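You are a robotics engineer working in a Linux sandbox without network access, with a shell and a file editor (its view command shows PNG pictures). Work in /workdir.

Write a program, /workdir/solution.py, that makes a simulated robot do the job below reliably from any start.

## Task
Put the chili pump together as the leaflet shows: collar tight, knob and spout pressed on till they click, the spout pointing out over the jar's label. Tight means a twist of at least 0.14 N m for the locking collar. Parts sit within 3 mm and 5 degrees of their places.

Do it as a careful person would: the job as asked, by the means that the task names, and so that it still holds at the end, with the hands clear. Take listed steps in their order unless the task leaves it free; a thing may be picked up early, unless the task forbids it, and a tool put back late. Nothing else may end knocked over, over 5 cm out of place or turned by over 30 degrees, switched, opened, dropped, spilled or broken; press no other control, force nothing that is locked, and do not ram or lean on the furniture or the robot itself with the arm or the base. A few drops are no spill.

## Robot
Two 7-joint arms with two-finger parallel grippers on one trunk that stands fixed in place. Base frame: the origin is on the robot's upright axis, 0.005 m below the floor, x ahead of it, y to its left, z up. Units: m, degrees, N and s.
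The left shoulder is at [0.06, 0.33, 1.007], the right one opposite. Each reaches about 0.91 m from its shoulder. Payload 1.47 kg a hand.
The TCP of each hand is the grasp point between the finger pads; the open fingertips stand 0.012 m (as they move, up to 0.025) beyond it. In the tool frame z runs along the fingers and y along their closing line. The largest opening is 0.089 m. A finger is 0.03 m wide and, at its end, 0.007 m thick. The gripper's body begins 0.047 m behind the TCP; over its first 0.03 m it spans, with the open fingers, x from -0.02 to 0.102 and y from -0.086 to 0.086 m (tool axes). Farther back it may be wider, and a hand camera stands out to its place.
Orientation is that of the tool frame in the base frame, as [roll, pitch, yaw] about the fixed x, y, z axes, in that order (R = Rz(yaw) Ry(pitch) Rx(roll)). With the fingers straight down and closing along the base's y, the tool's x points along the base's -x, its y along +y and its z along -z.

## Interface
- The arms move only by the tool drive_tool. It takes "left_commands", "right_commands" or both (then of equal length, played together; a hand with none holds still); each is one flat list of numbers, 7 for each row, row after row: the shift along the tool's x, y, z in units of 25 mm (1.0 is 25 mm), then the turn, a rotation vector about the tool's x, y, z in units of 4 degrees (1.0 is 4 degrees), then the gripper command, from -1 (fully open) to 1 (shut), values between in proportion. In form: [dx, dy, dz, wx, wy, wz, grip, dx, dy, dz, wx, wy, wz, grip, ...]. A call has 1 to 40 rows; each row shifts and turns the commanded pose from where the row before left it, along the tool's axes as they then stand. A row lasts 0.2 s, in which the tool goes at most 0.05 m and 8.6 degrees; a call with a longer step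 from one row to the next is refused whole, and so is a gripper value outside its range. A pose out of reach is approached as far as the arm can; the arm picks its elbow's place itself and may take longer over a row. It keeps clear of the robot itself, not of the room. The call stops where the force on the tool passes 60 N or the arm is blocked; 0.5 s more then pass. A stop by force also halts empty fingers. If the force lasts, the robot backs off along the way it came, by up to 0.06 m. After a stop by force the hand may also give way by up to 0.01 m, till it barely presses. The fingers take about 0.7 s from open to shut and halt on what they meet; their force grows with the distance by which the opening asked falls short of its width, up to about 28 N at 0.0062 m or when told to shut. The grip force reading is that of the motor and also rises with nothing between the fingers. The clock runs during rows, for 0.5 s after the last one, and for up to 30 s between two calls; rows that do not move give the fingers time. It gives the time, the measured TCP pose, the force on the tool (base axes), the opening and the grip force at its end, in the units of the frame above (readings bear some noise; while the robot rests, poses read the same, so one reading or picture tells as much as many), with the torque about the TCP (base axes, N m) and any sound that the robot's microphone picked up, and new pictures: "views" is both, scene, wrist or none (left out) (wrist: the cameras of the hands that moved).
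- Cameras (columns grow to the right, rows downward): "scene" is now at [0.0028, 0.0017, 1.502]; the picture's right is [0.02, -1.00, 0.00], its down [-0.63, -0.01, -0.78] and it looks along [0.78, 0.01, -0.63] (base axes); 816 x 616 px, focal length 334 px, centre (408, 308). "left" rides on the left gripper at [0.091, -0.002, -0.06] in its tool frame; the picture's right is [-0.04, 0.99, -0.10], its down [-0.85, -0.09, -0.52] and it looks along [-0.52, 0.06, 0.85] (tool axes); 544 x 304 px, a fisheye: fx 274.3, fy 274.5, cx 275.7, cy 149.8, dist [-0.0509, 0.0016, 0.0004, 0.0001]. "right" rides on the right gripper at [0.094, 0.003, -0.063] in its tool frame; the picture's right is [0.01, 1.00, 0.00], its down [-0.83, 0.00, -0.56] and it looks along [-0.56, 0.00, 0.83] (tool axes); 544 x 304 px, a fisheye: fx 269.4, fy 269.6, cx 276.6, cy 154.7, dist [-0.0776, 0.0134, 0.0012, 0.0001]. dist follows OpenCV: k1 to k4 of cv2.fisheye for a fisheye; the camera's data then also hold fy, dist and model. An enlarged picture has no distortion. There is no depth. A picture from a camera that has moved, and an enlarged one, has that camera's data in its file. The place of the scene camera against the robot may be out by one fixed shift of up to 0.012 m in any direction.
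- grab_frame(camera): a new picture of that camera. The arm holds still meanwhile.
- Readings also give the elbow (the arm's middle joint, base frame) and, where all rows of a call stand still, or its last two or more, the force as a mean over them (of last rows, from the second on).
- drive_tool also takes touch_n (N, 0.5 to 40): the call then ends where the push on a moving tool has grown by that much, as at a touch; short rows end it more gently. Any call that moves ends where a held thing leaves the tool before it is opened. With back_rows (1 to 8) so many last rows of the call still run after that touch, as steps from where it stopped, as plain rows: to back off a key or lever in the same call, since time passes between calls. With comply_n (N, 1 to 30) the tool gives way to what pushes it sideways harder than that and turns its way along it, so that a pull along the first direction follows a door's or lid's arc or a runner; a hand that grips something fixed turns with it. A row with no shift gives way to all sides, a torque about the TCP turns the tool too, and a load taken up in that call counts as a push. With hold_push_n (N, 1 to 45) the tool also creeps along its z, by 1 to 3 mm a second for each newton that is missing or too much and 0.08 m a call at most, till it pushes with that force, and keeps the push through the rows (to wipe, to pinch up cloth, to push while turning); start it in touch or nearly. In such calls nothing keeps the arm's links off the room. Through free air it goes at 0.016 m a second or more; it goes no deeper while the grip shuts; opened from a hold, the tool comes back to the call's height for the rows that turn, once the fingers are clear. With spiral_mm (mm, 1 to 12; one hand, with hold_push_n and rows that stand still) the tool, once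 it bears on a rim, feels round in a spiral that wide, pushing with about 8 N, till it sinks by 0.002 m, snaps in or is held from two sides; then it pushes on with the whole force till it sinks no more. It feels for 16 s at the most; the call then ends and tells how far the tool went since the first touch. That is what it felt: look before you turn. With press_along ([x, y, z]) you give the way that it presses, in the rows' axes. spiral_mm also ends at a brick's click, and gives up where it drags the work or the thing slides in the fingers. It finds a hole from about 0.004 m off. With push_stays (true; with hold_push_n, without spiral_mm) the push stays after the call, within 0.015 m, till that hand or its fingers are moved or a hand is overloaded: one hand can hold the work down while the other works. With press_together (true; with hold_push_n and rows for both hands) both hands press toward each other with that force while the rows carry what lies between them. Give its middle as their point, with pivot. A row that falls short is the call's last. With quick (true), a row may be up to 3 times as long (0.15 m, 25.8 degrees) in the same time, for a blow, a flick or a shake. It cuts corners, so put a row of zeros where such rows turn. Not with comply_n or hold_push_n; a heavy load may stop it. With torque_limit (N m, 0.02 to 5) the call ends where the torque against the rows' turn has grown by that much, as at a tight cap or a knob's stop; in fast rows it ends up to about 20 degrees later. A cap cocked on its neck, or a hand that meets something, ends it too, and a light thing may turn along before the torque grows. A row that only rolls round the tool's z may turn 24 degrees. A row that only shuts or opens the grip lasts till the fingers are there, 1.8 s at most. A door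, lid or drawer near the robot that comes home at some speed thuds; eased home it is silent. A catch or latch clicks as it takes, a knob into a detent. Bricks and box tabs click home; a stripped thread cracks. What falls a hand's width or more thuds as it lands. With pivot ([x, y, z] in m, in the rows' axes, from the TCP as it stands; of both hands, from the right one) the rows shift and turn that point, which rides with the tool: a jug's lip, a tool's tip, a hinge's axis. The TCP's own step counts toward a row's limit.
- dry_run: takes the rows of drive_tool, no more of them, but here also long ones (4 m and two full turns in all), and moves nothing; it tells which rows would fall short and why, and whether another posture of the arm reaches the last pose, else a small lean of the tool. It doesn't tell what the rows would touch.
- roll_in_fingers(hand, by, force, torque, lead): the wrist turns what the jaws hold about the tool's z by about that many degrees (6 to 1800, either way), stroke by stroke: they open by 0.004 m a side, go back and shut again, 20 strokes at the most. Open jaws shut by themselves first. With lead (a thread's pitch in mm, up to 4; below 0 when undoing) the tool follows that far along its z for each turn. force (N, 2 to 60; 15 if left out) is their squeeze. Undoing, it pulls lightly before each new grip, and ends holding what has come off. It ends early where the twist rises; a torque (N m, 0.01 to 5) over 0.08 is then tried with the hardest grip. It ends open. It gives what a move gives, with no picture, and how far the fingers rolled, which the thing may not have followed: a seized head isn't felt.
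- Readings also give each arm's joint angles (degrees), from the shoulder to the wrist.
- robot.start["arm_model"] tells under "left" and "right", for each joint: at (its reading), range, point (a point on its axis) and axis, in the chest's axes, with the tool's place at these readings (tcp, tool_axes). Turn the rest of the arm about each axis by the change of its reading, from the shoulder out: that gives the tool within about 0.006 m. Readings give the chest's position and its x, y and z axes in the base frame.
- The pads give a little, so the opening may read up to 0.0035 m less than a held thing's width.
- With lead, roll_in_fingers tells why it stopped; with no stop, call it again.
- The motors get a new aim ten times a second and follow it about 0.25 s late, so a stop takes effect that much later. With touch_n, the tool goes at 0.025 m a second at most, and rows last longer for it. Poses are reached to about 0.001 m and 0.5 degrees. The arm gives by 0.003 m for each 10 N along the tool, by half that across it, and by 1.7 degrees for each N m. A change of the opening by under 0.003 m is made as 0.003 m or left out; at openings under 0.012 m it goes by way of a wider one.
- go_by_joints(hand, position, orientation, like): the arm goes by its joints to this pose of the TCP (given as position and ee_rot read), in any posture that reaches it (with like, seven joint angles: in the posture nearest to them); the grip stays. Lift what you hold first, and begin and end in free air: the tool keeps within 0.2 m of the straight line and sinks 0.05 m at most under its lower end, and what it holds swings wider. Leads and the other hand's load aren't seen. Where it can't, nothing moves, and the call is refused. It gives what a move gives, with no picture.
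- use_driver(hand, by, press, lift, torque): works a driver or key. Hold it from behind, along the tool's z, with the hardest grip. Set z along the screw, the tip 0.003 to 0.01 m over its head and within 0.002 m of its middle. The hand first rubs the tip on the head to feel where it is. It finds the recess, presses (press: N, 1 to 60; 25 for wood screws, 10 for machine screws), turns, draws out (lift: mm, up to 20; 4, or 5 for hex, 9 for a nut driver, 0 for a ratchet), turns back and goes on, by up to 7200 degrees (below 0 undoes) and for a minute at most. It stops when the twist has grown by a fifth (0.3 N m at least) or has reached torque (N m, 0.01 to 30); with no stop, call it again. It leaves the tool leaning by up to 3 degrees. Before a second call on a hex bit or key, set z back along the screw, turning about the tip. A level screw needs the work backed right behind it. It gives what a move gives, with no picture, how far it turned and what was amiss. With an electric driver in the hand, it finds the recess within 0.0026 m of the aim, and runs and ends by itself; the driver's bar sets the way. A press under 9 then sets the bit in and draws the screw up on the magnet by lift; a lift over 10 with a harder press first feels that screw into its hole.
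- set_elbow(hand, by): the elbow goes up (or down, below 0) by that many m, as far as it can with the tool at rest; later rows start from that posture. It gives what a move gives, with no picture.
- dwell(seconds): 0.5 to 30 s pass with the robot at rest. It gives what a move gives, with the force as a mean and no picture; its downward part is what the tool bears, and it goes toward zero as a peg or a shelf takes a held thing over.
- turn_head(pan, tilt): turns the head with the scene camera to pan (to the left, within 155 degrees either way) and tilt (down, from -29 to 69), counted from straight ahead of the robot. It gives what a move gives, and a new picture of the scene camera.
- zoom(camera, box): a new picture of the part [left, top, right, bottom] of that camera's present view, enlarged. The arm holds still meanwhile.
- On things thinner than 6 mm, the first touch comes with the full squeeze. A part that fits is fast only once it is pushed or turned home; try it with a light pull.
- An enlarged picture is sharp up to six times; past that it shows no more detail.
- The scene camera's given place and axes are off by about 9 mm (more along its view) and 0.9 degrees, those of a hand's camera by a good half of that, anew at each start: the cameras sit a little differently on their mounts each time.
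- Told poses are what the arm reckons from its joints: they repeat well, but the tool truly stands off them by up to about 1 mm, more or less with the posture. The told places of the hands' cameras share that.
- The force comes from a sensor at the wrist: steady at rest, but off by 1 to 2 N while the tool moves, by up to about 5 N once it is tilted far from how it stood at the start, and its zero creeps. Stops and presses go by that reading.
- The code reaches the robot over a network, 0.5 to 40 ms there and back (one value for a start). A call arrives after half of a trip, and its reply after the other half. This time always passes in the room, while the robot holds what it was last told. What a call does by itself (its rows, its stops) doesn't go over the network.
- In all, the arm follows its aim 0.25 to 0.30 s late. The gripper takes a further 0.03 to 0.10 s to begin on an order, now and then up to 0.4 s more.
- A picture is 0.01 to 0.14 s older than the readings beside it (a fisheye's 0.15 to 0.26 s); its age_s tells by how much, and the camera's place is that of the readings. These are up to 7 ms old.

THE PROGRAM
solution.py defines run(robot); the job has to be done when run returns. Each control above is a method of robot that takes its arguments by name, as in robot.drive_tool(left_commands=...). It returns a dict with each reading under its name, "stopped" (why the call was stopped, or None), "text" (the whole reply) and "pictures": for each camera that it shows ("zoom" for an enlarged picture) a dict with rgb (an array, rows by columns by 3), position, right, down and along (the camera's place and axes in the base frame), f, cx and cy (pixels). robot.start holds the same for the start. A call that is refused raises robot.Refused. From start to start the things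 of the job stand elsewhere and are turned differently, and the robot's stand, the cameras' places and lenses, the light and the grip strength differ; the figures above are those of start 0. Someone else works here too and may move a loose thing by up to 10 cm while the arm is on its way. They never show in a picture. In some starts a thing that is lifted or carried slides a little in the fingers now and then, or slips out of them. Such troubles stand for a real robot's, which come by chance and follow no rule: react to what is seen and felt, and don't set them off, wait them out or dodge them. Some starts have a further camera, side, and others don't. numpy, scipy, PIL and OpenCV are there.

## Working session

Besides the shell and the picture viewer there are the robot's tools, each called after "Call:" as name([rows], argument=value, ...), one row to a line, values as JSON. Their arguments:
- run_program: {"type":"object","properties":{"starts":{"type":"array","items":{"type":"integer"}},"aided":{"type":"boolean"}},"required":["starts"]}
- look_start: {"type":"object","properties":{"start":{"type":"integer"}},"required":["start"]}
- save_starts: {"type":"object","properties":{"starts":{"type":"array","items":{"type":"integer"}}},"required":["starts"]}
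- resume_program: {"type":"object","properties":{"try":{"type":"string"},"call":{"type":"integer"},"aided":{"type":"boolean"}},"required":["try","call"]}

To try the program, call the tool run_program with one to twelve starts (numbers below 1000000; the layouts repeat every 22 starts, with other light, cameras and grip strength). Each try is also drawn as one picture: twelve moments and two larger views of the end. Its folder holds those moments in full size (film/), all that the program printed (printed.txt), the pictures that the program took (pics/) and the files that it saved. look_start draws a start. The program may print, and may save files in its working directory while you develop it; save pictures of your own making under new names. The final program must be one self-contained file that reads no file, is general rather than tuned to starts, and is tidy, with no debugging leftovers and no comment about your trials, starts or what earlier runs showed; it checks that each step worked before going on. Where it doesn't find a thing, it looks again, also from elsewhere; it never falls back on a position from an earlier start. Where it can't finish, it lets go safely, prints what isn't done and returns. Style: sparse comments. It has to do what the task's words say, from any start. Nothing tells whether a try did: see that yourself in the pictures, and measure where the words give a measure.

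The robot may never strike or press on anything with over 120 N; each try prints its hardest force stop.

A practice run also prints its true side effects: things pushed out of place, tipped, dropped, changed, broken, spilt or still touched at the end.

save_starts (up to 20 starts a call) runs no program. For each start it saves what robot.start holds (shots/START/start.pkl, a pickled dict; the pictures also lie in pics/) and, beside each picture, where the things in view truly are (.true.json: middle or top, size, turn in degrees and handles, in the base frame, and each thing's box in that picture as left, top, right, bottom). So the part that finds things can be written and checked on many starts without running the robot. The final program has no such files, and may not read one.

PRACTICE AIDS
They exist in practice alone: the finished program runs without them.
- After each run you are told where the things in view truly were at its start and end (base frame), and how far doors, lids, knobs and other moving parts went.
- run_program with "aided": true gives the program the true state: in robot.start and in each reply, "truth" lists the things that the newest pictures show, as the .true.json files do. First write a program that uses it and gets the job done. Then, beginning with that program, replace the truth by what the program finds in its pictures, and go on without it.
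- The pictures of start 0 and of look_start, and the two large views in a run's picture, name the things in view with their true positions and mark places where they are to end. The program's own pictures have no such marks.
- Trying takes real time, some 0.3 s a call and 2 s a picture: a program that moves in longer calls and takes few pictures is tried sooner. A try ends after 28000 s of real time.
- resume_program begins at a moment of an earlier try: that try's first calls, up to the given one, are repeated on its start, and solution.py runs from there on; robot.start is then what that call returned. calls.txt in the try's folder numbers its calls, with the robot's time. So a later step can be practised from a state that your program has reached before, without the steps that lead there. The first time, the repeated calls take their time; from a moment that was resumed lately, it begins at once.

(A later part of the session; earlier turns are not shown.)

```bash
cd /workdir; cat dev/debug.py dev/tail.py dev/mk.sh dev/l.sh dev/t2.py dev/sub.py dev/mont.py dev/replay.py
```

```text
# ======== dev hooks
import time as _t, pickle as _p, traceback as _tb
np.set_printoptions(precision=4, suppress=True, linewidth=170)
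_D = dict(n=0, truth={}, views=[], job=None, depth=0)
def _log(*a):
    with open('log.txt', 'a') as f: print(f"{_D['job'].rig.state['time_s']:6.1f}" if _D['job'] else '', ' ' * _D['depth'], *a, file=f)
def _pz(T): return f"{T[:3,3].round(4)} lean {angle(T[:3,2],UP):.1f}@{heading(T[:3,2]):.0f} x@{heading(T[:3,0]):.1f}"
_call = Rig.call
def call(self, control, **k):
    r = _call(self, control, **k)
    for t in r.get('truth') or []: _D['truth'][t['name'].split()[-1]] = t
    if control not in ('zoom', 'grab_frame'):
        h = k.get('hand') or ('left' if 'left_commands' in k else 'right')
        extra = [l.split('; the commanded')[0].replace('the force on the tool changed by as much as was asked', 'TOUCH') for l in r['text'].split('\n') if not l.startswith(('left_', 'right_', 'chest', 'head', 'time_s', 'truth', 'left joints', 'right joints'))]
        o = {a: b for a, b in k.items() if not a.endswith('commands') and a not in ('pivot', 'press_along')}
        _log('.', h[0], len(k.get(h + '_commands', [])) // 7, o or '', r[h + '_position'], r[h + '_ee_rot'], 'F', r[h + '_force'], 'Mz', r[h + '_torque'][2], 'w', r[h + '_gripper_width'], *extra)
    return r
Rig.call = call
def _draw(tag, views, things):
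    ims = []
    for v in views:
        im = v.rgb.copy()
        for t in things:
            for p in v.trace(t, _D['job'].world.besides())[2]: cv2.circle(im, tuple(int(x) for x in np.round(p * 16)), 14, (0, 255, 0), -1, cv2.LINE_AA, 4)
        ims.append(np.pad(im, ((0, max(0, 616 - im.shape[0])), (0, 0), (0, 0)))[:616])
    _D['n'] += 1
    if ims: cv2.imwrite(f"d{_D['n']:03d}_{tag}.jpg", np.hstack(ims)[..., ::-1], [1, 80])
    return f"d{_D['n']:03d}"
_shoot = Rig.shoot
def shoot(self, *a):
    _D['views'] = _shoot(self, *a); return _D['views']
Rig.shoot = shoot
def _err(t):
    tr = _D['truth'].get(t.name)
    return '' if not tr else f"err {((t.middle - tr['centre']) * 1000).round(1)} true yaw {tr['yaw']} tilt {tr['tilt']}"
def _wrap(cls, name, after=None, before=None):
    f = getattr(cls, name)
    def g(self, *a, **k):
        if cls is Job: _D['job'] = self if hasattr(self, 'rig') else None
        if before is not False: _log(name, before(self, *a) if before else '')
        _D['depth'] += 1; t0 = _t.process_time()
        try: r = f(self, *a, **k)
        except Trouble as e:
            if not hasattr(e, 'seen'): e.seen = 1; _log('TROUBLE in', name, e)
            raise
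        finally: _D['depth'] -= 1
        if after: _log(name, '->', after(self, r, *a), f'{_t.process_time() - t0:.1f}s')
        return r
    setattr(cls, name, g)
def _dump(tag):
    j = _D['job']; w = j.world
    _p.dump(dict(things={n: t.pose for n, t in w.things.items()}, fitted=w.fitted, level=w.level, table=w.table, room=w.room, tools=[j.rig.tool(a) for a in j.rig.arms],
                 load=j.load and (j.load.arm.name, j.load.name, j.load.grasp, j.load.width)), open(f"w{_D['n']:03d}_{tag}.pkl", 'wb')); return f"w{_D['n']:03d}"
_wrap(Eyes, 'calibrate_hand', lambda s, r, arm: (r, (offset(s.rig.corrections[arm.name], np.eye(4)) * [1000, 1000, 1000, 57.3, 57.3, 57.3]).round(2)), False)
_wrap(Eyes, 'match_cameras', lambda s, r: (r, s.world.level, (offset(s.rig.corrections['scene'], np.eye(4)) * [1000, 1000, 1000, 57.3, 57.3, 57.3]).round(2), list(s.world.things), _draw('survey', _D['views'], s.world.besides())), False)
_wrap(Eyes, 'check', lambda s, r, t: f"{t.name} {r:.2f} {_pz(t.pose)} {_err(t)} {_draw(t.name, _D['views'], [t])}", False)
_wrap(Eyes, 'best_guess', lambda s, r, n, v, tilts, *a: f"{n} {len(tilts)} {r[0]:.2f}", False)
_wrap(Planner, 'pick', lambda s, r, *a: (r.arm.name, round(r.cost, 2), _pz(r.tools[0]), _pz(r.tools[1])), lambda s, *a: _dump('pick'))
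_wrap(Planner, 'place', lambda s, r, *a: (_pz(r[0]), r[1]), lambda s, *a: _dump('place'))
_wrap(Job, 'prepare')
_wrap(Job, 'travel', None, lambda s, arm, g: arm.name + ' ' + _pz(g))
_wrap(Job, 'advance', lambda s, r, n: (n, r, np.round(s.world.misfit(n), 4)), lambda s, n: n)
_wrap(Job, 'look_at_load', lambda s, r: f"{agreement(s.world.things[s.load.name], _D['views'], s.world.besides()):.2f} {_pz(s.world.things[s.load.name].pose)} {_err(s.world.things[s.load.name])} {_draw('load', _D['views'], [s.world.things[s.load.name]])}", False)
_wrap(Job, 'align', lambda s, r, *a: f"{r is not None and _pz(r)} {_draw('align', _D['views'], [s.world.things[n] for n in {s.load.name, 'body'}])}")
_wrap(Job, 'sink', lambda s, r, h: (r, round((s.rig.tool(s.load.arm) - h)[2, 3], 4)))
_wrap(Job, 'stroke', lambda s, r, *a: (r[0].name, _pz(r[1]), r[3]), False)
for _n in ('tighten', 'swivel', 'press', 'let_go', 'set_down', 'peek'): _wrap(Job, _n)
_run = run
def run(robot):
    try: _run(robot)
    except Exception as e:
        _log(_tb.format_exc()); print('CRASH', repr(e)[:80])
#!/bin/bash
cd /workdir; if [ "$1" = final ]; then cat src/*.py > solution.py; else cat src/*.py dev/debug.py $@ dev/tail.py > solution.py; fi; python -m py_compile solution.py; wc -l solution.py
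#!/bin/bash
# l.sh start : log of the newest run of that start
cat $(ls -d /workdir/runs/*_start$1 | tail -1)/log.txt
from lib import *
import time
def loadworld(f):
    w=pickle.load(open(f,'rb')); W=World(); W.things={n:make(n,T) for n,T in w['things'].items()}; W.table,W.room,W.fitted=w['table'],w['room'],list(w['fitted']); W.w=w; return W
def world(s):
    W=loadworld(f'../rec/w{s}.pkl'); T=pickle.load(open(f'../rec/{s}.pkl','rb'))['truth']; T['board']=T['jar']
    for n,t in W.things.items():
        if 0: t.pose=shift(z=T[n]['foot_top_z'][0]-t.point(t.shape.points)[:,2].min())@t.pose
    return W
def getarms(s): d=pickle.load(open(f'/workdir/shots/{s%22}/start.pkl','rb')); return [Arm(h,d) for h in ('left','right')]
def pz(T): return f"{angle(T[:3,2],-UP):.0f}@{heading(T[:3,2]):.0f}"
def one(s):
    arms=getarms(s); W=world(s); P=Planner(W,arms); out=f'{s:2}'
    for n in ORDER:
        t0=time.time(); out+=f' |{n[:2]}'
        try:
          for k in range(4):
            c=P.pick(n); arm,tool,w=c.arm,c.tools[0],c.width; L=Load(arm,n,inv(W.things[n].pose)@tool,w); t2,on=P.place(L)
            out+=f" {arm.name[0]}{'T' if w==.01 else ''} {pz(tool)}>{pz(t2)} ({c.cost:.1f})"; W.things[n].pose=t2@inv(L.grasp)
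            if on: break
          if n=='spout': out+=f' yaw{W.misfit(n)[3]:.0f} {time.time()-t0:.0f}s'
        except Trouble as e: out+=' FAIL '+str(e)[:12]
        W.things[n].pose=W.seat(n); W.fitted.append(n)
    return out
if __name__=='__main__':
  for n in ORDER: grasps_of(n)
  import multiprocessing as mp
  with mp.Pool(2) as P:
    for o in P.imap(one,[int(a) for a in sys.argv[1:]] or [k for k in range(22) if os.path.exists(f'../rec/w{k}.pkl')]): print(o,flush=True)
import glob
def sub(f,a,b):
    f=glob.glob('/workdir/src/'+f+'*')[0] if '/' not in f else f
    s=open(f).read(); assert s.count(a)==1,(f,a,s.count(a)); open(f,'w').write(s.replace(a,b))
def redef(f,name,text):
    """replace the def of that name"""
    import ast
    f=glob.glob('/workdir/src/'+f+'*')[0]; s=open(f).read()
    n=[n for n in ast.walk(ast.parse(s)) if isinstance(n,ast.FunctionDef) and n.name==name]; assert len(n)==1,(name,len(n)); n=n[0]
    L=s.split('\n'); a=min([n.lineno]+[d.lineno for d in n.decorator_list])-1
    open(f,'w').write('\n'.join(L[:a]+(text.strip('\n').split('\n') if text else [])+L[n.end_lineno+(0 if text else 1):]))
import sys
from PIL import Image, ImageDraw
def mont(files,out,cols,w,labels=None):
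    ims=[Image.open(f).convert('RGB') if isinstance(f,str) else f for f in files]
    h=max(int(i.height*w/i.width) for i in ims)
    rows=(len(ims)+cols-1)//cols
    M=Image.new('RGB',(cols*w,rows*h))
    for k,i in enumerate(ims):
        M.paste(i.resize((w,int(i.height*w/i.width)),Image.LANCZOS),((k%cols)*w,(k//cols)*h))
        lab=labels[k] if labels else (files[k][-34:] if isinstance(files[k],str) else '')
        ImageDraw.Draw(M).text(((k%cols)*w+2,(k//cols)*h+2),lab,fill=(255,255,0),stroke_width=1,stroke_fill=(0,0,0))
    M.save(out)
if __name__=='__main__':
    mont(sys.argv[4:],sys.argv[1],int(sys.argv[2]),int(sys.argv[3]))
from lib import *
import time
class Replay:
    class Refused(Exception): pass
    def __init__(s,k):
        s.R=R=pickle.load(open(f'/workdir/rec/{k}.pkl','rb')); s.start=dict(R['state'],pictures=R['lenses'])
        s.pics=sorted([(n,dict(p,rgb=cv2.imdecode(p['rgb'],1))) for n,p in R['pics']],key=lambda x:x[1]['f']); s.n=0
    def grab_frame(s,camera): return dict(text='',pictures={camera:[p for n,p in s.pics if n=='scene'][0]})
    def zoom(s,camera,box):
        L=s.R['lenses'][camera]; l,t,r,b=box; s.n+=1
        c=(np.array([(l,t),(r,t),(r,b),(l,b)],float)-[L['cx'],L['cy']])/[L['f'],L.get('fy',L['f'])]
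        if 'dist' in L: c=cv2.fisheye.undistortPoints(c[None],np.eye(3),np.array(L['dist'],float))[0]; size=np.array([544,544])
        else: size=np.array([816,616])
        f=(size/np.ptp(c,axis=0)).min(); cc=size/2-f*(c.min(0)+c.max(0))/2; out=np.zeros((size[1],size[0],3),np.uint8)
        for n,p in s.pics:
            if n!=camera: continue
            k=f/p['f']; im=cv2.GaussianBlur(p['rgb'],(0,0),.35/k) if k<.7 else p['rgb']
            M=np.array([[k,0,cc[0]-.5-k*(p['cx']-.5)],[0,k,cc[1]-.5-k*(p['cy']-.5)]])
            w=cv2.warpAffine(im,M,tuple(map(int,size)),flags=cv2.INTER_CUBIC,borderMode=cv2.BORDER_REPLICATE); m=cv2.warpAffine((im.max(2)>0).astype(np.uint8),M,tuple(map(int,size)),flags=0)>0
            out[m]=w[m]; last=p
        return dict(text='',pictures={'zoom':dict(last,rgb=out,f=f,cx=cc[0],cy=cc[1])})
def job(k):
    r=Replay(k); J=Job(r); J.rig.mounts=r.R['mounts']; J.rig.corrections=dict(r.R['corrections']); J.world.things['board']=make('board',r.R['board']); J.T=r.R['truth']; J.r=r
    J.peek=lambda p:None; J.watch=lambda p:None
    return J
```

```bash
cd /workdir; dev/mk.sh; nproc
```

```text
1917 solution.py
2
```

Call:
run_program(starts=[21], aided=true)

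```text
start 21: the program ran to its end; ended at 492 s after 600 calls; force stops 0; side effects: none; picture: runs/022_start21/film.png
truly, at the start (base frame, m): pump jar middle [0.64, 0.215, 0.804], turned 158.0 degrees; pump body middle [0.632, 0.038, 0.832], turned -133.0 degrees; pump plunger middle [0.67, -0.069, 0.801], turned -78.0 degrees; locking collar middle [0.57, -0.038, 0.761], turned 44.0 degrees; plunger knob middle [0.692, -0.13, 0.763], turned 62.0 degrees; pump spout middle [0.614, -0.248, 0.75], turned 115.0 degrees
truly, at the end (base frame, m): pump jar middle [0.636, 0.212, 0.804], turned 159.0 degrees; pump body middle [0.645, 0.205, 0.849], turned 169.0 degrees; pump plunger middle [0.647, 0.178, 0.971], turned -37.0 degrees; locking collar middle [0.57, -0.038, 0.761], turned 44.0 degrees; plunger knob middle [0.692, -0.13, 0.763], turned 62.0 degrees; pump spout middle [0.614, -0.248, 0.75], turned 115.0 degrees
plunger: the plunger does not go into its place
Stopped: the plunger could not be fitted.
Not done: plunger, collar, knob, spout.
```

```bash
cd /workdir; dev/l.sh 21 | cut -c1-260 | sed -n 18,130p
```

```text
  45.5    . l 10  [0.3393, 0.3297, 1.1471] [178.2, 19.8, 124.4] F [-0.1, 0.1, -0.2] Mz 0.0 w 0.0883
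  45.5   travel right [ 0.3399 -0.33    1.1471] lean 155.0@47 x@-127.4
  48.0    . r 10  [0.3396, -0.3295, 1.1474] [-177.6, 24.5, -127.3] F [-0.1, 0.1, -0.1] Mz 0.02 w 0.0888
  48.0   match_cameras -> (True, np.float64(0.7376103820862703), array([-5.72,  7.15,  6.42, -0.01,  0.78,  0.01]), ['board'], 'd001') 0.8s
  48.0  best_guess -> body 1 0.81 4.4s
  48.0  check -> body 0.87 [0.6336 0.0395 0.748 ] lean 0.0@29 x@-133.3 err [ 1.6  1.5 -3. ] true yaw -133.0 tilt 0 d002 0.2s
  48.0  best_guess -> jar 1 0.80 2.6s
  48.0  check -> jar 0.88 [0.6448 0.2182 0.7373] lean 0.0@61 x@158.2 err [ 4.8  3.2 -4.5] true yaw 158.0 tilt 0 d003 0.2s
  48.0  travel left [0.3401 0.33   1.1471] lean 165.0@-39 x@135.5
  58.4   . l 6  [0.3406, 0.3308, 1.1466] [178.7, 15.0, 135.4] F [-0.1, 0.4, -0.2] Mz -0.01 w 0.0883
  58.4  travel right [ 0.3399 -0.33    1.1471] lean 150.0@55 x@-119.7
  60.0   . r 5  [0.3399, -0.3304, 1.1469] [-177.2, 30.3, -119.8] F [0.0, 0.1, 0.0] Mz 0.03 w 0.0888
  60.0  match_cameras -> (True, np.float64(0.7365646959062637), array([-1.09,  1.41,  3.84, -0.41,  0.57, -0.03]), ['board', 'body', 'jar'], 'd004') 0.9s
  60.0  best_guess -> leaflet 1 0.71 3.8s
  60.0  check -> leaflet 0.74 [0.8319 0.4406 0.7418] lean 0.0@61 x@-110.0  d005 0.2s
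  60.0  best_guess -> plunger 1 0.60 0.5s
  60.0  check -> plunger 0.73 [ 0.671  -0.0679  0.7508] lean 0.0@34 x@0.0 err [ 1.   1.1 -0.5] true yaw -78.0 tilt 0 d006 0.1s
  60.0  best_guess -> collar 1 0.96 0.6s
  60.0  check -> collar 0.97 [ 0.5719 -0.037   0.7483] lean 0.0@132 x@-0.0 err [ 1.9  1.  -3.2] true yaw 44.0 tilt 0 d007 0.2s
  60.0  best_guess -> knob 1 0.91 0.7s
  60.0  check -> knob 0.89 [ 0.6938 -0.129   0.7489] lean 0.0@179 x@-0.0 err [ 1.8  1.  -3.1] true yaw 62.0 tilt 0 d008 0.2s
  60.0  best_guess -> spout 2 0.79 3.2s
  60.0  check -> spout 0.84 [ 0.6522 -0.2685  0.7528] lean 98.9@106 x@114.4 err [ 1.  -0.1 -2.6] true yaw 115.0 tilt 99 d009 0.2s
  60.0  advance body
  60.0   check -> jar 0.88 [0.6429 0.2174 0.7376] lean 0.0@99 x@158.2 err [ 2.9  2.4 -4.1] true yaw 158.0 tilt 0 d010 0.2s
  60.0   check -> body 0.87 [0.6327 0.0398 0.7489] lean 0.0@57 x@-133.3 err [ 0.7  1.8 -2.1] true yaw -133.0 tilt 0 d011 0.3s
  60.0   pick w011
  60.0   pick -> ('left', np.float64(0.1), '[0.6509 0.0227 0.8964] lean 180.0@-123 x@46.7', '[0.6336 0.1942 0.9012] lean 180.0@-81 x@-21.8') 2.6s
  75.9   . l 2  [0.3406, 0.3309, 1.1465] [178.7, 15.0, 135.4] F [-0.1, 0.1, 0.2] Mz -0.01 w 0.0437
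  75.9   travel left [0.6509 0.0227 0.9564] lean 180.0@-123 x@46.7
  83.3    . l 34  [0.65, 0.0215, 0.9557] [180.0, -0.2, 46.7] F [-0.4, 0.2, -0.4] Mz -0.01 w 0.0437
  83.3   check -> body 0.85 [0.6328 0.0384 0.7498] lean 0.0@61 x@-133.3 err [ 0.8  0.4 -1.2] true yaw -133.0 tilt 0 d012 0.2s
  84.7   . l 3  [0.6508, 0.0217, 0.9325] [-179.8, 0.1, 46.7] F [-0.1, 0.0, 0.0] Mz -0.01 w 0.0437
  87.9   . l 13 {'touch_n': 5} [0.6512, 0.0218, 0.8975] [-179.8, 0.1, 46.7] F [0.0, 0.1, -0.1] Mz -0.01 w 0.0437
  89.0   . l 2  [0.6509, 0.0216, 0.8976] [179.9, -0.2, 46.7] F [0.0, -0.2, -0.1] Mz 0.01 w 0.0319
  90.8   . l 6  [0.6517, 0.0218, 0.933] [-179.9, 0.1, 46.7] F [-0.1, 0.4, -2.3] Mz 0.0 w 0.0319
  90.8   look_at_load -> 0.72 [0.6331 0.0394 0.7849] lean 0.3@-35 x@-133.2 err [ 0.4  1.1 -2.1] true yaw -133.0 tilt 0 d013 0.3s
  90.8   check -> jar 0.88 [0.6408 0.2168 0.739 ] lean 0.0@64 x@158.4 err [ 0.8  1.8 -2.7] true yaw 158.0 tilt 0 d014 0.2s
  90.8   place w014
  90.8   place -> ('[0.6315 0.1938 0.9033] lean 179.8@-131 x@-21.7', np.True_) 0.0s
  90.8   travel left [0.6315 0.1938 1.0283] lean 179.8@-131 x@-21.7
  98.5    . l 32  [0.631, 0.1941, 1.0268] [179.8, 0.1, -21.5] F [0.1, 0.2, -2.1] Mz -0.02 w 0.0319
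  98.5   align 
  99.8    . l 2  [0.6316, 0.1928, 1.0285] [179.9, -0.4, -22.0] F [-0.1, 0.0, -2.3] Mz -0.01 w 0.0319
  99.8   align -> [0.6309 0.1929 0.9036] lean 179.6@-41 x@-21.9 d015 0.3s
 108.0   . l 38 {'touch_n': 5} [0.6312, 0.1921, 0.9217] [179.9, -0.3, -22.0] F [0.0, 0.0, -2.2] Mz -0.01 w 0.0319
 108.0   align 
 108.0   align -> [0.6309 0.1921 0.9042] lean 179.7@-6 x@-21.6 d016 0.3s
 108.0   sink 
 110.6    . l 9 {'touch_n': 4} [0.6315, 0.192, 0.9047] [179.9, -0.3, -22.0] F [0.0, 0.2, -2.2] Mz 0.0 w 0.0319 stopped in row 8 (left hand): TOUCH
 111.6    . l 3 {'touch_n': 4} [0.6319, 0.1917, 0.9048] [179.9, -0.3, -21.5] F [0.1, 0.0, -1.5] Mz -0.02 w 0.0319 stopped in row 3 (left hand): TOUCH
 112.8    . l 4 {'touch_n': 5} [0.6318, 0.1915, 0.9048] [179.9, -0.3, -21.5] F [0.0, -0.1, -1.7] Mz -0.01 w 0.0319 stopped in row 3 (left hand): TOUCH
 114.0    . l 4 {'touch_n': 5} [0.632, 0.192, 0.9048] [179.9, -0.3, -21.5] F [-0.2, 0.0, -1.8] Mz 0.0 w 0.0319 stopped in row 3 (left hand): TOUCH
 114.0   sink -> (True, np.float64(0.0006)) 0.0s
 115.2   . l 2  [0.6321, 0.192, 0.9049] [179.9, -0.3, -21.5] F [0.3, 0.0, 0.1] Mz -0.01 w 0.0437
 117.1   . l 7  [0.631, 0.1918, 0.9651] [179.9, -0.4, -21.5] F [-0.2, -0.1, -0.1] Mz -0.01 w 0.0437
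 117.1  advance -> ('body', False, array([0.001 , 0.0005, 0.1812, 0.0587])) 4.9s
 117.1  advance body
 117.1   check -> jar 0.96 [0.6417 0.2163 0.7375] lean 0.0@51 x@158.6 err [ 0.7  1.3 -4.3] true yaw 158.0 tilt 0 d017 0.2s
 117.1   check -> body 0.86 [0.6408 0.2158 0.757 ] lean 0.0@93 x@158.4 err [-0.2  0.8 -1. ] true yaw 158.0 tilt 0 d018 0.2s
 117.1   pick w018
 117.1   pick -> ('left', np.float64(0.0), '[0.6316 0.1926 0.9045] lean 180.0@-87 x@-21.6', '[0.6326 0.1931 0.901 ] lean 180.0@-129 x@-21.4') 0.3s
 119.0   . l 2  [0.6311, 0.1918, 0.9648] [179.9, -0.3, -21.5] F [-0.1, -0.1, -0.4] Mz 0.0 w 0.0437
 119.0   travel left [0.6316 0.1926 0.9645] lean 180.0@-87 x@-21.6
 120.0    . l 2  [0.6321, 0.1928, 0.9649] [-179.6, -0.1, -21.5] F [-0.1, 0.3, 0.0] Mz -0.01 w 0.0437
 120.0   check -> jar 0.93 [0.6418 0.2161 0.7382] lean 0.0@9 x@158.4 err [ 0.8  1.1 -3.5] true yaw 158.0 tilt 0 d019 0.2s
 120.0   check -> body 0.86 [0.6407 0.2155 0.7573] lean 0.0@103 x@158.4 err [-0.3  0.5 -0.7] true yaw 158.0 tilt 0 d020 0.2s
 121.8   . l 4  [0.6313, 0.1921, 0.9391] [179.9, -0.3, -22.0] F [0.1, 0.3, 0.2] Mz -0.01 w 0.0437
 125.0   . l 13 {'touch_n': 5} [0.6305, 0.1923, 0.9049] [179.7, 0.2, -21.5] F [-0.3, -0.1, 0.4] Mz -0.01 w 0.0437
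 126.1   . l 2  [0.6308, 0.1916, 0.9054] [-179.8, 0.3, -21.6] F [-0.1, 0.3, 1.6] Mz 0.01 w 0.0319
 126.1   look_at_load -> 0.73 [0.6401 0.2154 0.7572] lean 0.2@-94 x@158.5 err [ 0.1  0.1 -0.8] true yaw 158.0 tilt 0 d021 0.3s
 126.1   check -> jar 0.95 [0.6409 0.2165 0.7377] lean 0.0@121 x@158.5 err [-0.1  1.5 -4.1] true yaw 158.0 tilt 0 d022 0.2s
 126.1   place w022
 126.1   place -> ('[0.6316 0.1933 0.902 ] lean 179.8@159 x@-21.7', np.True_) 0.0s
 126.1   align 
 128.2    . l 3  [0.6317, 0.1928, 0.9111] [-179.9, 0.3, -21.6] F [-0.1, 0.0, -2.0] Mz -0.01 w 0.0319
 128.2   align -> [0.6313 0.1921 0.905 ] lean 179.7@96 x@-21.5 d023 0.3s
 129.8   . l 5 {'touch_n': 5} [0.6313, 0.1916, 0.9223] [-179.8, -0.1, -21.6] F [0.0, 0.0, -2.6] Mz -0.01 w 0.0319
 129.8   align 
 129.8   align -> [0.6312 0.1918 0.9046] lean 179.6@80 x@-21.4 d024 0.3s
 129.8   sink 
 132.4    . l 9 {'touch_n': 4} [0.6314, 0.1911, 0.9053] [-179.5, 0.1, -21.1] F [-0.1, 0.3, -1.6] Mz -0.01 w 0.0319 stopped in row 8 (left hand): TOUCH
 133.4    . l 3 {'touch_n': 4} [0.6318, 0.1914, 0.9052] [-179.8, 0.1, -21.3] F [-0.4, 0.1, -2.3] Mz -0.01 w 0.0319 stopped in row 3 (left hand): TOUCH
 134.6    . l 4 {'touch_n': 5} [0.6319, 0.1912, 0.9052] [-179.8, 0.1, -21.3] F [-0.1, 0.2, -2.0] Mz -0.01 w 0.0319 stopped in row 3 (left hand): TOUCH
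 135.8    . l 4 {'touch_n': 5} [0.6318, 0.1909, 0.9052] [-179.7, 0.1, -21.3] F [-0.4, 0.2, -2.3] Mz -0.01 w 0.0319 stopped in row 4 (left hand): TOUCH
 135.8   sink -> (True, np.float64(0.0006)) 0.0s
 137.4   . l 2  [0.6319, 0.1908, 0.9052] [-179.7, 0.1, -21.3] F [-0.1, 0.0, 0.1] Mz -0.01 w 0.0437
 139.3   . l 7  [0.6318, 0.1904, 0.9656] [-179.7, 0.1, -21.3] F [-0.1, 0.5, 0.0] Mz -0.01 w 0.0437
 139.3  advance -> ('body', False, array([0.0011, 0.0006, 0.0852, 0.1233])) 2.5s
 139.3  advance body
 139.3   check -> jar 0.93 [0.6419 0.2164 0.7378] lean 0.0@42 x@158.8 err [ 0.9  1.4 -3.9] true yaw 159.0 tilt 0 d025 0.2s
 139.3   check -> body 0.86 [0.6407 0.2151 0.757 ] lean 0.0@105 x@158.7 err [-0.3  1.1 -1. ] true yaw 159.0 tilt 0 d026 0.3s
 139.3   pick w026
 139.3   pick -> ('left', np.float64(0.0), '[0.6317 0.1918 0.9045] lean 180.0@-75 x@-21.3', '[0.6328 0.1931 0.9014] lean 180.0@-138 x@-21.2') 0.4s
 141.3   . l 2  [0.6317, 0.1905, 0.9652] [-179.7, 0.1, -21.3] F [-0.1, 0.2, -0.2] Mz -0.02 w 0.0437
 141.3   travel left [0.6317 0.1918 0.9645] lean 180.0@-75 x@-21.3
 142.3    . l 2  [0.6315, 0.1915, 0.964] [-179.7, 0.1, -21.3] F [-0.2, -0.1, 0.2] Mz -0.02 w 0.0437
 142.3   check -> jar 0.93 [0.642  0.2161 0.738 ] lean 0.0@32 x@158.7 err [ 1.   1.1 -3.8] true yaw 159.0 tilt 0 d027 0.2s
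 142.3   check -> body 0.85 [0.6408 0.2148 0.7573] lean 0.0@105 x@158.7 err [-0.2  0.8 -0.7] true yaw 159.0 tilt 0 d028 0.3s
 144.2   . l 4  [0.6319, 0.1915, 0.9403] [179.8, -0.1, -21.3] F [-0.2, 0.1, -0.2] Mz -0.02 w 0.0437
 147.3   . l 13 {'touch_n': 5} [0.632, 0.1913, 0.9042] [179.8, -0.1, -21.3] F [-0.1, 0.2, 0.1] Mz -0.01 w 0.0437
 148.5   . l 2  [0.632, 0.1913, 0.9043] [179.8, -0.1, -21.3] F [-0.4, 0.1, 0.5] Mz -0.01 w 0.0319
 148.5   look_at_load -> 0.75 [0.641  0.2144 0.7571] lean 0.1@-85 x@158.8 err [ 0.   0.2 -0.9] true yaw 159.0 tilt 0 d029 0.3s
 148.5   check -> jar 0.92 [0.6415 0.2156 0.7384] lean 0.0@36 x@158.7 err [ 0.5  0.6 -3.4] true yaw 159.0 tilt 0 d030 0.2s
 148.5   place w030
 148.5   place -> ('[0.6325 0.1929 0.9016] lean 179.6@-85 x@-21.4', np.True_) 0.0s
 148.5   align 
 150.6    . l 3  [0.6316, 0.1925, 0.9098] [179.7, 0.0, -21.3] F [-0.2, -0.2, -2.4] Mz -0.01 w 0.0319
 150.6   align -> [0.6317 0.192  0.9039] lean 179.7@-37 x@-21.2 d031 0.3s
 152.2   . l 5 {'touch_n': 5} [0.6321, 0.1916, 0.9202] [-179.7, -0.3, -21.3] F [-0.1, 0.4, -2.3] Mz -0.01 w 0.0319
 152.2   align 
 153.9    . l 4  [0.6332, 0.1919, 0.9315] [-179.7, -0.3, -21.3] F [0.1, 0.3, -2.2] Mz -0.01 w 0.0319
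 153.9   align -> [0.6331 0.1916 0.9167] lean 179.5@23 x@-21.1 d032 0.3s
```

View /workdir/runs/022_start21/film.png

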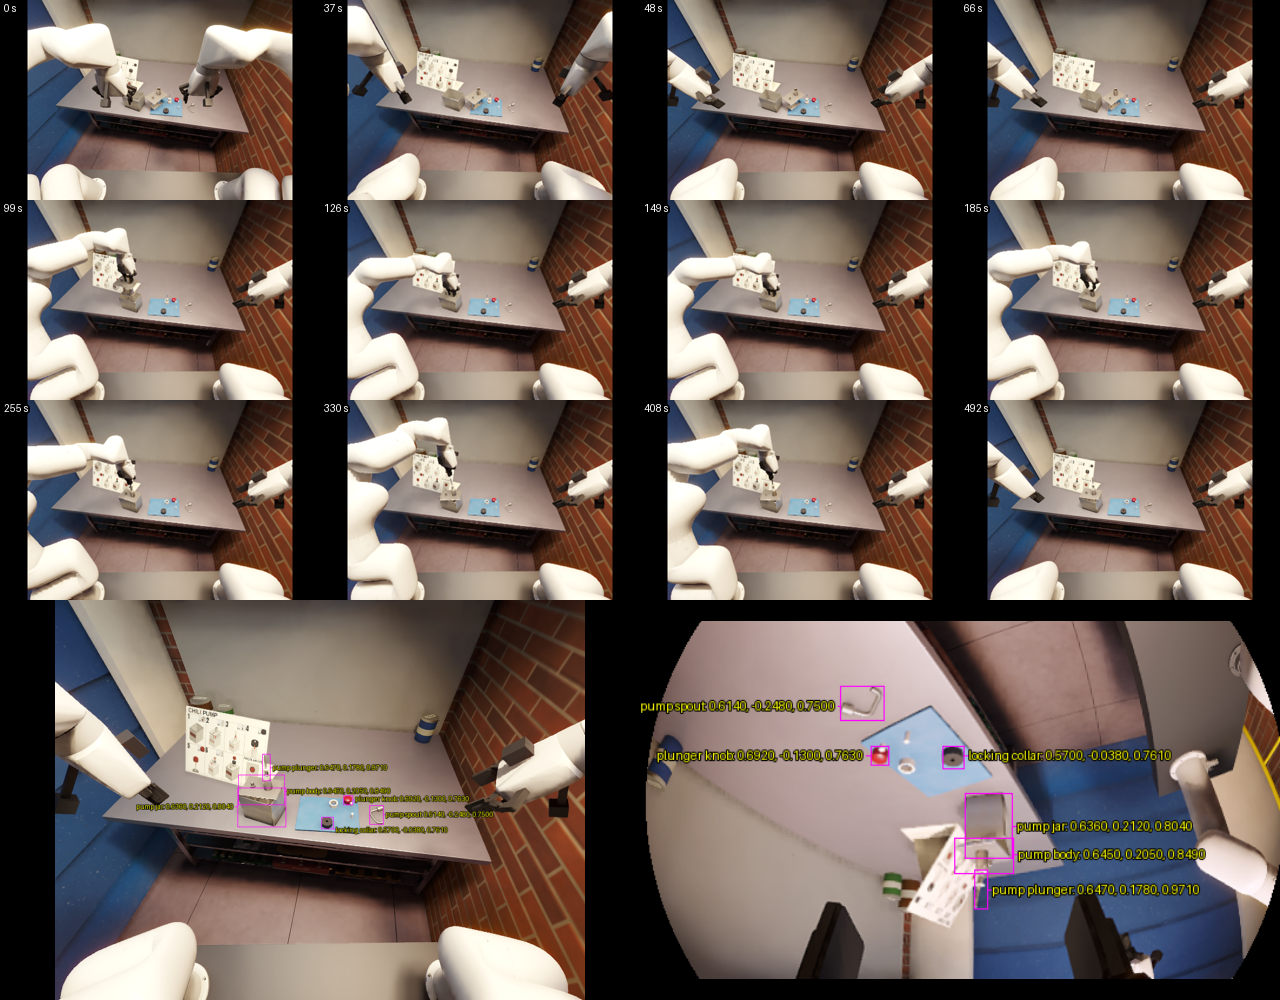

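```bash
cd /workdir; dev/l.sh 21 | cut -c1-230 | awk '/advance plunger/{f=1} f' | sed -n 1,75p
```

```text
 185.2  advance plunger
 185.2   check -> body 0.86 [0.6412 0.2149 0.7573] lean 0.0@109 x@159.2 err [ 0.2  0.9 -0.7] true yaw 159.0 tilt 0 d043 0.3s
 185.2   check -> plunger 0.75 [ 0.6712 -0.0682  0.7517] lean 0.0@82 x@0.0 err [1.2 0.8 0.4] true yaw -78.0 tilt 0 d044 0.1s
 185.2   pick w044
 185.2   pick -> ('left', np.float64(0.24), '[ 0.6662 -0.0653  0.8496] lean 170.0@-30 x@-30.0', '[0.6268 0.1936 0.9672] lean 170.0@-21 x@-20.8') 1.0s
 188.4   . l 2  [0.6322, 0.1908, 0.9654] [-179.9, -0.4, -20.8] F [0.1, 0.4, -0.1] Mz 0.0 w 0.0197
 188.4   travel left [ 0.6572 -0.06    0.9087] lean 170.0@-30 x@-30.0
 194.2    . l 26  [0.6575, -0.0601, 0.9096] [-179.9, -9.8, -29.9] F [-0.1, 0.1, 0.5] Mz -0.01 w 0.0197
 194.2   check -> plunger 0.85 [ 0.6708 -0.0688  0.7519] lean 0.0@9 x@0.0 err [0.8 0.2 0.6] true yaw -78.0 tilt 0 d045 0.1s
 195.8   . l 4  [0.6598, -0.0628, 0.8835] [179.9, -10.4, -29.9] F [0.0, 0.3, 0.1] Mz -0.01 w 0.0197
 198.9   . l 13 {'touch_n': 5} [0.666, -0.0664, 0.8494] [-179.7, -10.2, -30.5] F [-0.4, 0.2, 0.2] Mz -0.01 w 0.0197
 200.1   . l 2  [0.666, -0.0662, 0.8494] [-180.0, -9.7, -30.5] F [-0.2, 0.2, 0.0] Mz -0.01 w 0.0079
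 201.8   . l 6  [0.6663, -0.0659, 0.8844] [-179.9, -9.7, -30.5] F [0.0, 0.1, -0.4] Mz -0.01 w 0.0079
 201.8   look_at_load -> 0.58 [ 0.6698 -0.0678  0.7856] lean 0.6@26 x@-0.5 err [ 0.2  0.4 -0.6] true yaw -78.0 tilt 0 d046 0.2s
 201.8   check -> body 0.84 [0.6423 0.212  0.7586] lean 0.0@92 x@159.1 err [ 1.3 -2.   0.6] true yaw 159.0 tilt 0 d047 0.2s
 201.8   place w047
 201.8   place -> ('[0.6289 0.1894 0.9694] lean 170.0@-18 x@-21.0', np.True_) 0.0s
 201.8   travel left [0.6289 0.1894 1.0354] lean 170.0@-18 x@-21.0
 210.5    . l 38  [0.6272, 0.1895, 1.0346] [-179.5, -10.2, -20.9] F [0.2, 0.3, -0.1] Mz -0.01 w 0.0079
 210.5   align 
 211.8    . l 2  [0.6287, 0.1925, 1.0332] [-179.7, -9.7, -20.9] F [0.1, 0.1, -0.4] Mz 0.0 w 0.0079
 211.8   align -> [0.629  0.1924 0.967 ] lean 170.4@-17 x@-21.0 d048 0.6s
 211.8   sink 
 214.3    . l 25 {'touch_n': 4} [0.6292, 0.1927, 1.0159] [-179.6, -9.7, -20.9] F [-0.6, 0.1, 0.4] Mz 0.0 w 0.0079 stopped in row 9 (left hand): TOUCH
 215.4    . l 20 {'touch_n': 4} [0.6289, 0.1928, 1.0159] [-179.6, -9.7, -20.9] F [-0.3, 0.4, 0.4] Mz 0.0 w 0.0079 stopped in row 3 (left hand): TOUCH
 232.6    . l 4 {'hold_push_n': 8, 'spiral_mm': 3} [0.6267, 0.1911, 1.0123] [-179.3, -10.3, -21.1] F [2.3, -1.1, 7.0] Mz -0.16 w 0.0079 the left tool went since the first touch: [-0.0027, -0.0014, -0.0036]
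 233.7    . l 18 {'touch_n': 4} [0.6263, 0.1914, 1.0123] [-179.4, -10.3, -21.1] F [2.0, -1.1, -0.1] Mz -0.05 w 0.0079 stopped in row 3 (left hand): TOUCH
 234.7    . l 18 {'touch_n': 4} [0.6261, 0.1925, 1.0122] [-179.4, -10.2, -21.1] F [0.3, 0.1, 0.1] Mz -0.06 w 0.0079 stopped in row 3 (left hand): TOUCH
 236.4    . l 20 {'touch_n': 16} [0.6262, 0.1923, 1.0122] [-179.2, -9.3, -21.1] F [0.3, 0.3, 0.6] Mz -0.03 w 0.0079 stopped in row 6 (left hand): TOUCH
 238.1    . l 20 {'touch_n': 16} [0.6258, 0.1925, 1.0122] [-179.3, -9.3, -21.1] F [1.5, -1.1, 0.0] Mz -0.02 w 0.0079 stopped in row 6 (left hand): TOUCH
 255.3    . l 4 {'hold_push_n': 8, 'spiral_mm': 3} [0.6228, 0.1906, 1.0106] [-179.5, -9.8, -20.0] F [0.5, -1.1, 7.1] Mz -0.16 w 0.0079 the left tool went since the first touch: [-0.0029, -0.0019, -0.0018]
 256.4    . l 18 {'touch_n': 4} [0.6225, 0.1916, 1.0106] [-179.6, -9.6, -20.4] F [1.5, -0.7, 0.1] Mz 0.03 w 0.0079 stopped in row 3 (left hand): TOUCH
 257.4    . l 18 {'touch_n': 4} [0.6229, 0.1917, 1.0106] [-179.5, -9.4, -20.7] F [2.2, -0.4, -0.6] Mz 0.04 w 0.0079 stopped in row 3 (left hand): TOUCH
 259.1    . l 19 {'touch_n': 16} [0.6228, 0.1917, 1.0106] [-179.5, -9.2, -20.8] F [-0.3, 0.0, 0.4] Mz -0.02 w 0.0079 stopped in row 6 (left hand): TOUCH
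 260.7    . l 19 {'touch_n': 16} [0.6226, 0.1917, 1.0106] [-179.5, -9.3, -20.8] F [1.5, -0.8, -0.4] Mz 0.0 w 0.0079 stopped in row 6 (left hand): TOUCH
 260.7   sink -> (False, np.float64(0.0436)) 0.1s
 261.9   . l 3  [0.6219, 0.1926, 1.021] [-179.7, -9.0, -20.7] F [0.1, 0.2, -2.6] Mz -0.01 w 0.0079
 261.9   check -> body 0.54 [0.6407 0.2128 0.7627] lean 0.0@-52 x@157.1 err [ 5.7 -0.2 -5.3] true yaw 157.0 tilt 1 d049 0.2s
 261.9   check -> body 0.54 [0.6406 0.2128 0.7628] lean 0.0@-53 x@157.1 err [ 5.6 -0.2 -6.2] true yaw 157.0 tilt 1 d050 0.2s
 261.9   best_guess -> pump 1 0.79 8.5s
 261.9   check -> pump 0.81 [0.635  0.2135 0.7516] lean 0.0@-80 x@156.9  d051 0.3s
 261.9   check -> body 0.90 [0.6355 0.2136 0.7673] lean 0.0@-73 x@157.0 err [ 0.5  0.6 -0.7] true yaw 157.0 tilt 1 d052 0.2s
 261.9   place w052
 261.9   place -> ('[0.6217 0.1917 0.9787] lean 170.1@-21 x@-23.1', np.True_) 0.0s
 261.9   align 
 273.1    . l 3  [0.6204, 0.1938, 1.0236] [-179.9, -10.9, -23.1] F [-0.3, 0.2, -2.8] Mz -0.01 w 0.0079
 274.6    . l 3  [0.621, 0.1946, 1.0261] [179.7, -12.0, -25.7] F [-0.1, 0.4, -2.6] Mz -0.01 w 0.0079
 276.1    . l 3  [0.6215, 0.195, 1.0284] [179.2, -13.1, -27.6] F [-0.3, 0.5, -2.8] Mz 0.01 w 0.0079
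 276.1   align -> False d053 0.9s
 276.1   check -> body 0.89 [0.6451 0.2003 0.7746] lean 3.8@105 x@150.5 err [ 0.7  0.5 -0.6] true yaw 150.0 tilt 4 d054 0.2s
 276.1   place w054
 276.1   place -> ('[0.6259 0.1897 0.9865] lean 170.5@10 x@31.0', np.True_) 0.0s
 276.1   align 
 283.4    . l 31  [0.6247, 0.189, 1.0296] [176.7, -9.3, 30.6] F [-0.1, 0.2, -2.6] Mz -0.12 w 0.0079
 283.4   align -> False d055 0.5s
 283.4   check -> body 0.38 [0.6435 0.2006 0.7746] lean 3.6@110 x@157.8 err [11.7 -0.6 -1.6] true yaw -176.0 tilt 4 d056 0.2s
 283.4   check -> body 0.38 [0.6439 0.2012 0.7742] lean 3.4@115 x@157.6 err [11.8 -0.4 -2. ] true yaw -176.0 tilt 4 d057 0.2s
 283.4   best_guess -> pump 1 0.60 8.2s
 283.4   check -> pump 0.68 [0.6333 0.202  0.7585] lean 3.4@116 x@-176.3  d058 0.3s
 283.4   check -> body 0.86 [0.6329 0.2027 0.7744] lean 3.5@116 x@-176.3 err [ 0.8  1.1 -1.7] true yaw -176.0 tilt 4 d059 0.2s
 283.4   place w059
 283.4   place -> ('[0.6249 0.1857 0.9851] lean 169.9@17 x@34.2', np.True_) 0.0s
 283.4   align 
 294.6    . l 3  [0.626, 0.187, 1.0331] [176.8, -8.8, 34.1] F [0.4, 0.3, -2.9] Mz -0.13 w 0.0079
 295.9    . l 2  [0.6272, 0.1846, 1.0364] [177.1, -8.8, 35.2] F [0.0, 0.4, -2.5] Mz -0.13 w 0.0079
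 297.1    . l 2  [0.627, 0.1809, 1.0389] [177.8, -9.2, 35.1] F [0.6, 0.5, -2.7] Mz -0.03 w 0.0079
 297.1   align -> False d060 0.8s
 297.1   TROUBLE in advance the plunger does not go into its place
 297.1  let_go 
 299.4   . l 40 {'touch_n': 4} [0.6278, 0.1805, 1.0223] [177.8, -9.1, 35.1] F [0.5, 0.3, -2.1] Mz -0.03 w 0.0079 stopped in row 9 (left hand): TOUCH
 300.5   . l 40 {'touch_n': 4} [0.6283, 0.1814, 1.0222] [177.8, -9.0, 35.1] F [0.6, 0.2, -2.2] Mz -0.03 w 0.0079 stopped in row 3 (left hand): TOUCH
 301.6   . l 2  [0.6273, 0.1814, 1.0223] [177.8, -9.0, 35.1] F [0.1, 0.1, 0.0] Mz 0.0 w 0.0197
 303.4   . l 6  [0.6183, 0.1771, 1.0817] [177.7, -9.0, 35.1] F [0.0, 0.2, -0.2] Mz 0.0 w 0.0197
 303.4  advance plunger
 303.4   check -> body 0.47 [0.6352 0.196  0.7737] lean 4.5@113 x@-178.8 err [ 1.7 -2.1  5.4] true yaw -179.0 tilt 0 d061 0.2s
```

```bash
cd /workdir; ls runs; cat dev/e7.py | head -70; ls runs/022_start21 | head -20
```

```text
003_start0
004_start1
004_start10
004_start11
004_start2
004_start3
004_start4
004_start5
004_start6
004_start7
004_start8
004_start9
005_start12
005_start13
005_start14
005_start15
005_start16
005_start17
005_start18
005_start19
005_start20
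005_start21
006_start0
007_start21
008_start17
008_start30
008_start39
008_start8
009_start3
010_start3
011_start3
012_start3
013_start3
014_start3
015_start11
016_start11
017_start0
017_start1
017_start10
017_start2
017_start3
017_start4
017_start5
017_start6
017_start7
017_start8
017_start9
019_start2
020_start11
020_start12
020_start13
020_start14
020_start15
020_start16
020_start17
020_start18
020_start19
020_start20
020_start21
020_start7
021_start11
022_start21
def run(robot):
    x=X(robot); x.setup(); h='right'
    x.move('left',tool([.34,.33,1.15],135),tag=None); x.move(h,tool([.34,-.33,1.15],-135),tag=None)
    tr=x.truth(False); c=np.array(tr['spout']['centre']); z=tr['jar']['foot_top_z'][0]
    def spout(tilts,spots,tr):
        pic=x.look('scene',np.array(tr['spout']['centre']),.1); v=View(pic,Thing('cam',None,campose(pic),(0,)*6))
        H=[Thing('spout',SHAPES['spout'],T,(.01,.01,.003,12,12,10)) for T in search(v,'spout',tilts,spots,8)]
        for t in H: fit([t],[v],(.006,.004,.002,.001))
        t=max(H,key=lambda t:agreement(t,[v])); print('spout',agreement(t,[v]),t.pose[:3,:3])
        t.pose=shift(*(tr['spout']['centre']-t.point([0,-.030,.0315])))@t.pose; print(t.at-[0,0,z]); return t
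    g=np.arange(-.04,.04,.003)
    sp=spout([turn('y',96),turn('y',-96)],np.array([[c[0]+a,c[1]+b,z] for a in g for b in g]),tr)
    T=x.things(); body,jar=T['body'],T['jar']
    b=body.point([0,BARREL_Y,BARREL_TOP-.012]); a=tr['body']['yaw']
    x.joints(h,tool(b+[-.1,-.05,.12],20),[20,0,0,90,0,90,0])
    x.grip(h,.055,None); x.move(h,tool(b+[0,0,.05],a),tag=None)
    x.move(h,tool(b,a),tag=None)
    x.grip(h,0,None)
    x.shift(h,[0,0,.14],tag=None,step=.012)
    G=inv(body.pose)@tool(b,a); goal=x.things()['jar'].pose@shift(z=JAR_HEIGHT-PLATE_UNDER)
    x.move(h,shift(z=.135)@goal@G,tag=None,step=.012,turn=4)
    x.move(h,shift(z=.015)@goal@G,tag=None,step=.012)
    x.move(h,shift(z=-.008)@goal@G,step=.002,touch_n=5); x.truth(['body','jar'])
    x.grip(h,.06,None); x.shift(h,[0,0,.06],tag=None)
    p=x.things()['plunger'].point([0,0,.1])
    x.grip(h,.04,None); x.move(h,tool(p+[0,0,.12],20),tag=None); x.move(h,tool(p,20),tag=None); x.grip(h,0,None); x.shift(h,[0,0,.2],tag=None)
    T=x.things(); top=T['body'].point([0,BARREL_Y,BARREL_TOP]); print('top',top)
    x.move(h,tool(top+[0,0,.125],20),tag=None);x.move(h,tool(top+[0,0,.105],20),tag=None)
    x.move(h,tool(top+[0,0,.04],20),step=.002,touch_n=15,comply_n=2); x.truth(['plunger'])
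    x.grip(h,.03,None); x.shift(h,[0,0,.06],tag=None)
    p=x.things()['knob'].point([0,0,.027])
    x.grip(h,.05,None); x.move(h,tool(p+[0,0,.24],70),tag=None); x.move(h,tool(p,70),tag=None); x.grip(h,0); x.shift(h,[0,0,.24],tag=None)
    T=x.things(); top=T['plunger'].point([0,0,.1]); print('rod',top)
    x.move(h,tool(top+[0,0,.05],70),tag=None);x.move(h,tool(top+[0,0,.032],70))
    x.move(h,tool(top+[0,0,-.0],70),step=.002,touch_n=4); x.truth(['knob'])
    for i in range(14):
        x.rows(h,[[0,0,.04,0,0,0,1]]*1+[[0]*6+[1]]*2); x.truth(['knob'])
        if x.r['right_force'][2]>45: break
    x.grip(h,.05,None); x.shift(h,[0,0,.06],tag=None); x.truth(['knob','plunger'])
    side=np.sign(sp.pose[2,0]); beta=65
    G=shift(z=.014)@turn('z',0 if side>0 else 180)@turn('y',beta)@DOWN@shift(z=-.025+.002)
    P=sp.pose@G; print(fmt(P))
    x.grip(h,.04,None); x.move(h,tool([.45,-.33,1.05],np.sign(P[1,0])*90),tag=None); x.move(h,shift(z=.1)@P); x.q(h); x.move(h,P,touch_n=6); x.grip(h,0); x.look(h,sp.at,.05); x.shift(h,[-.1,0,.25]); x.q(h)
    body=x.things()['body']; seat=body.pose@shift(0,NIPPLE_Y,NIPPLE_FOOT)
    def cost(a):
        Q=seat@turn('z',a)@G; return abs(abs(wrap(heading(Q[:3,2])-heading(Q[:3,3]-[.06,-.33,0])))-45)+.1*abs(a)
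    a=min(range(-100,101,10),key=cost); Q=seat@turn('z',a)@G; print(a,fmt(Q))
    x.move(h,tool([.45,-.25,1.05],np.sign(P[1,0])*60),tag=None);x.move(h,shift(z=.16)@Q); x.q(h); x.move(h,shift(z=.018)@Q); x.truth(['spout']); print('want',apply(shift(z=.018)@seat@turn('z',a),[0,-.03,.0315]))
    x.shift(h,apply(shift(z=.016)@seat@turn('z',a),[0,-.03,.0315])-x.truth(False)['spout']['centre'])
    for cam in ('right','left','scene'): x.look(cam,seat[:3,3]+[0,0,.03],.05)
    x.shift(h,[0,0,-.02],step=.002,touch_n=4); x.truth(['spout']); print('seat',seat[:3,3])
    x.grip(h,.034); x.move(h,x.T(h)@shift(z=-.06)); x.truth(['spout'])
    for cam in ('right','left','scene'): x.look(cam,seat[:3,3]+[0,0,.03],.05)
    x.shift(h,[0,0,.15],tag=None)
    G2=shift(z=.022+.025)@turn('z',90)@DOWN
    yaw=x.truth(['spout'])['spout']['yaw']; now=shift(*seat[:2,3],x.truth(False)['spout']['centre'][2]-.0315)@turn('z',yaw)
    x.move(h,shift(z=.1)@now@G2); x.q(h); x.move(h,now@G2); x.grip(h,0); x.truth(['spout'])
    x.move(h,pose(seat[:3,:3],now[:3,3])@G2); x.truth(['spout','jar'])
    for i in range(24):
        x.rows(h,[[0,0,.04,0,0,0,1]]*1+[[0]*6+[1]]*2); x.truth(['spout'])
        if x.r['right_force'][2]>45: break
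    x.rows(h,[[0,0,-.04,0,0,0,1]]*12); x.rows(h,[[0,0,0,0,0,1,1]]*4); x.truth(['spout','jar'])
    for cam in ('right','left','scene'): x.look(cam,seat[:3,3]+[0,0,.03],.05)
    x.grip(h,.034); x.shift(h,[0,0,.1])
calls.txt
d001_survey.jpg
d002_body.jpg
d003_jar.jpg
d004_survey.jpg
d005_leaflet.jpg
d006_plunger.jpg
d007_collar.jpg
d008_knob.jpg
d009_spout.jpg
d010_jar.jpg
d011_body.jpg
d012_body.jpg
d013_load.jpg
d014_jar.jpg
d015_align.jpg
d016_align.jpg
d017_jar.jpg
d018_body.jpg
d019_jar.jpg
```

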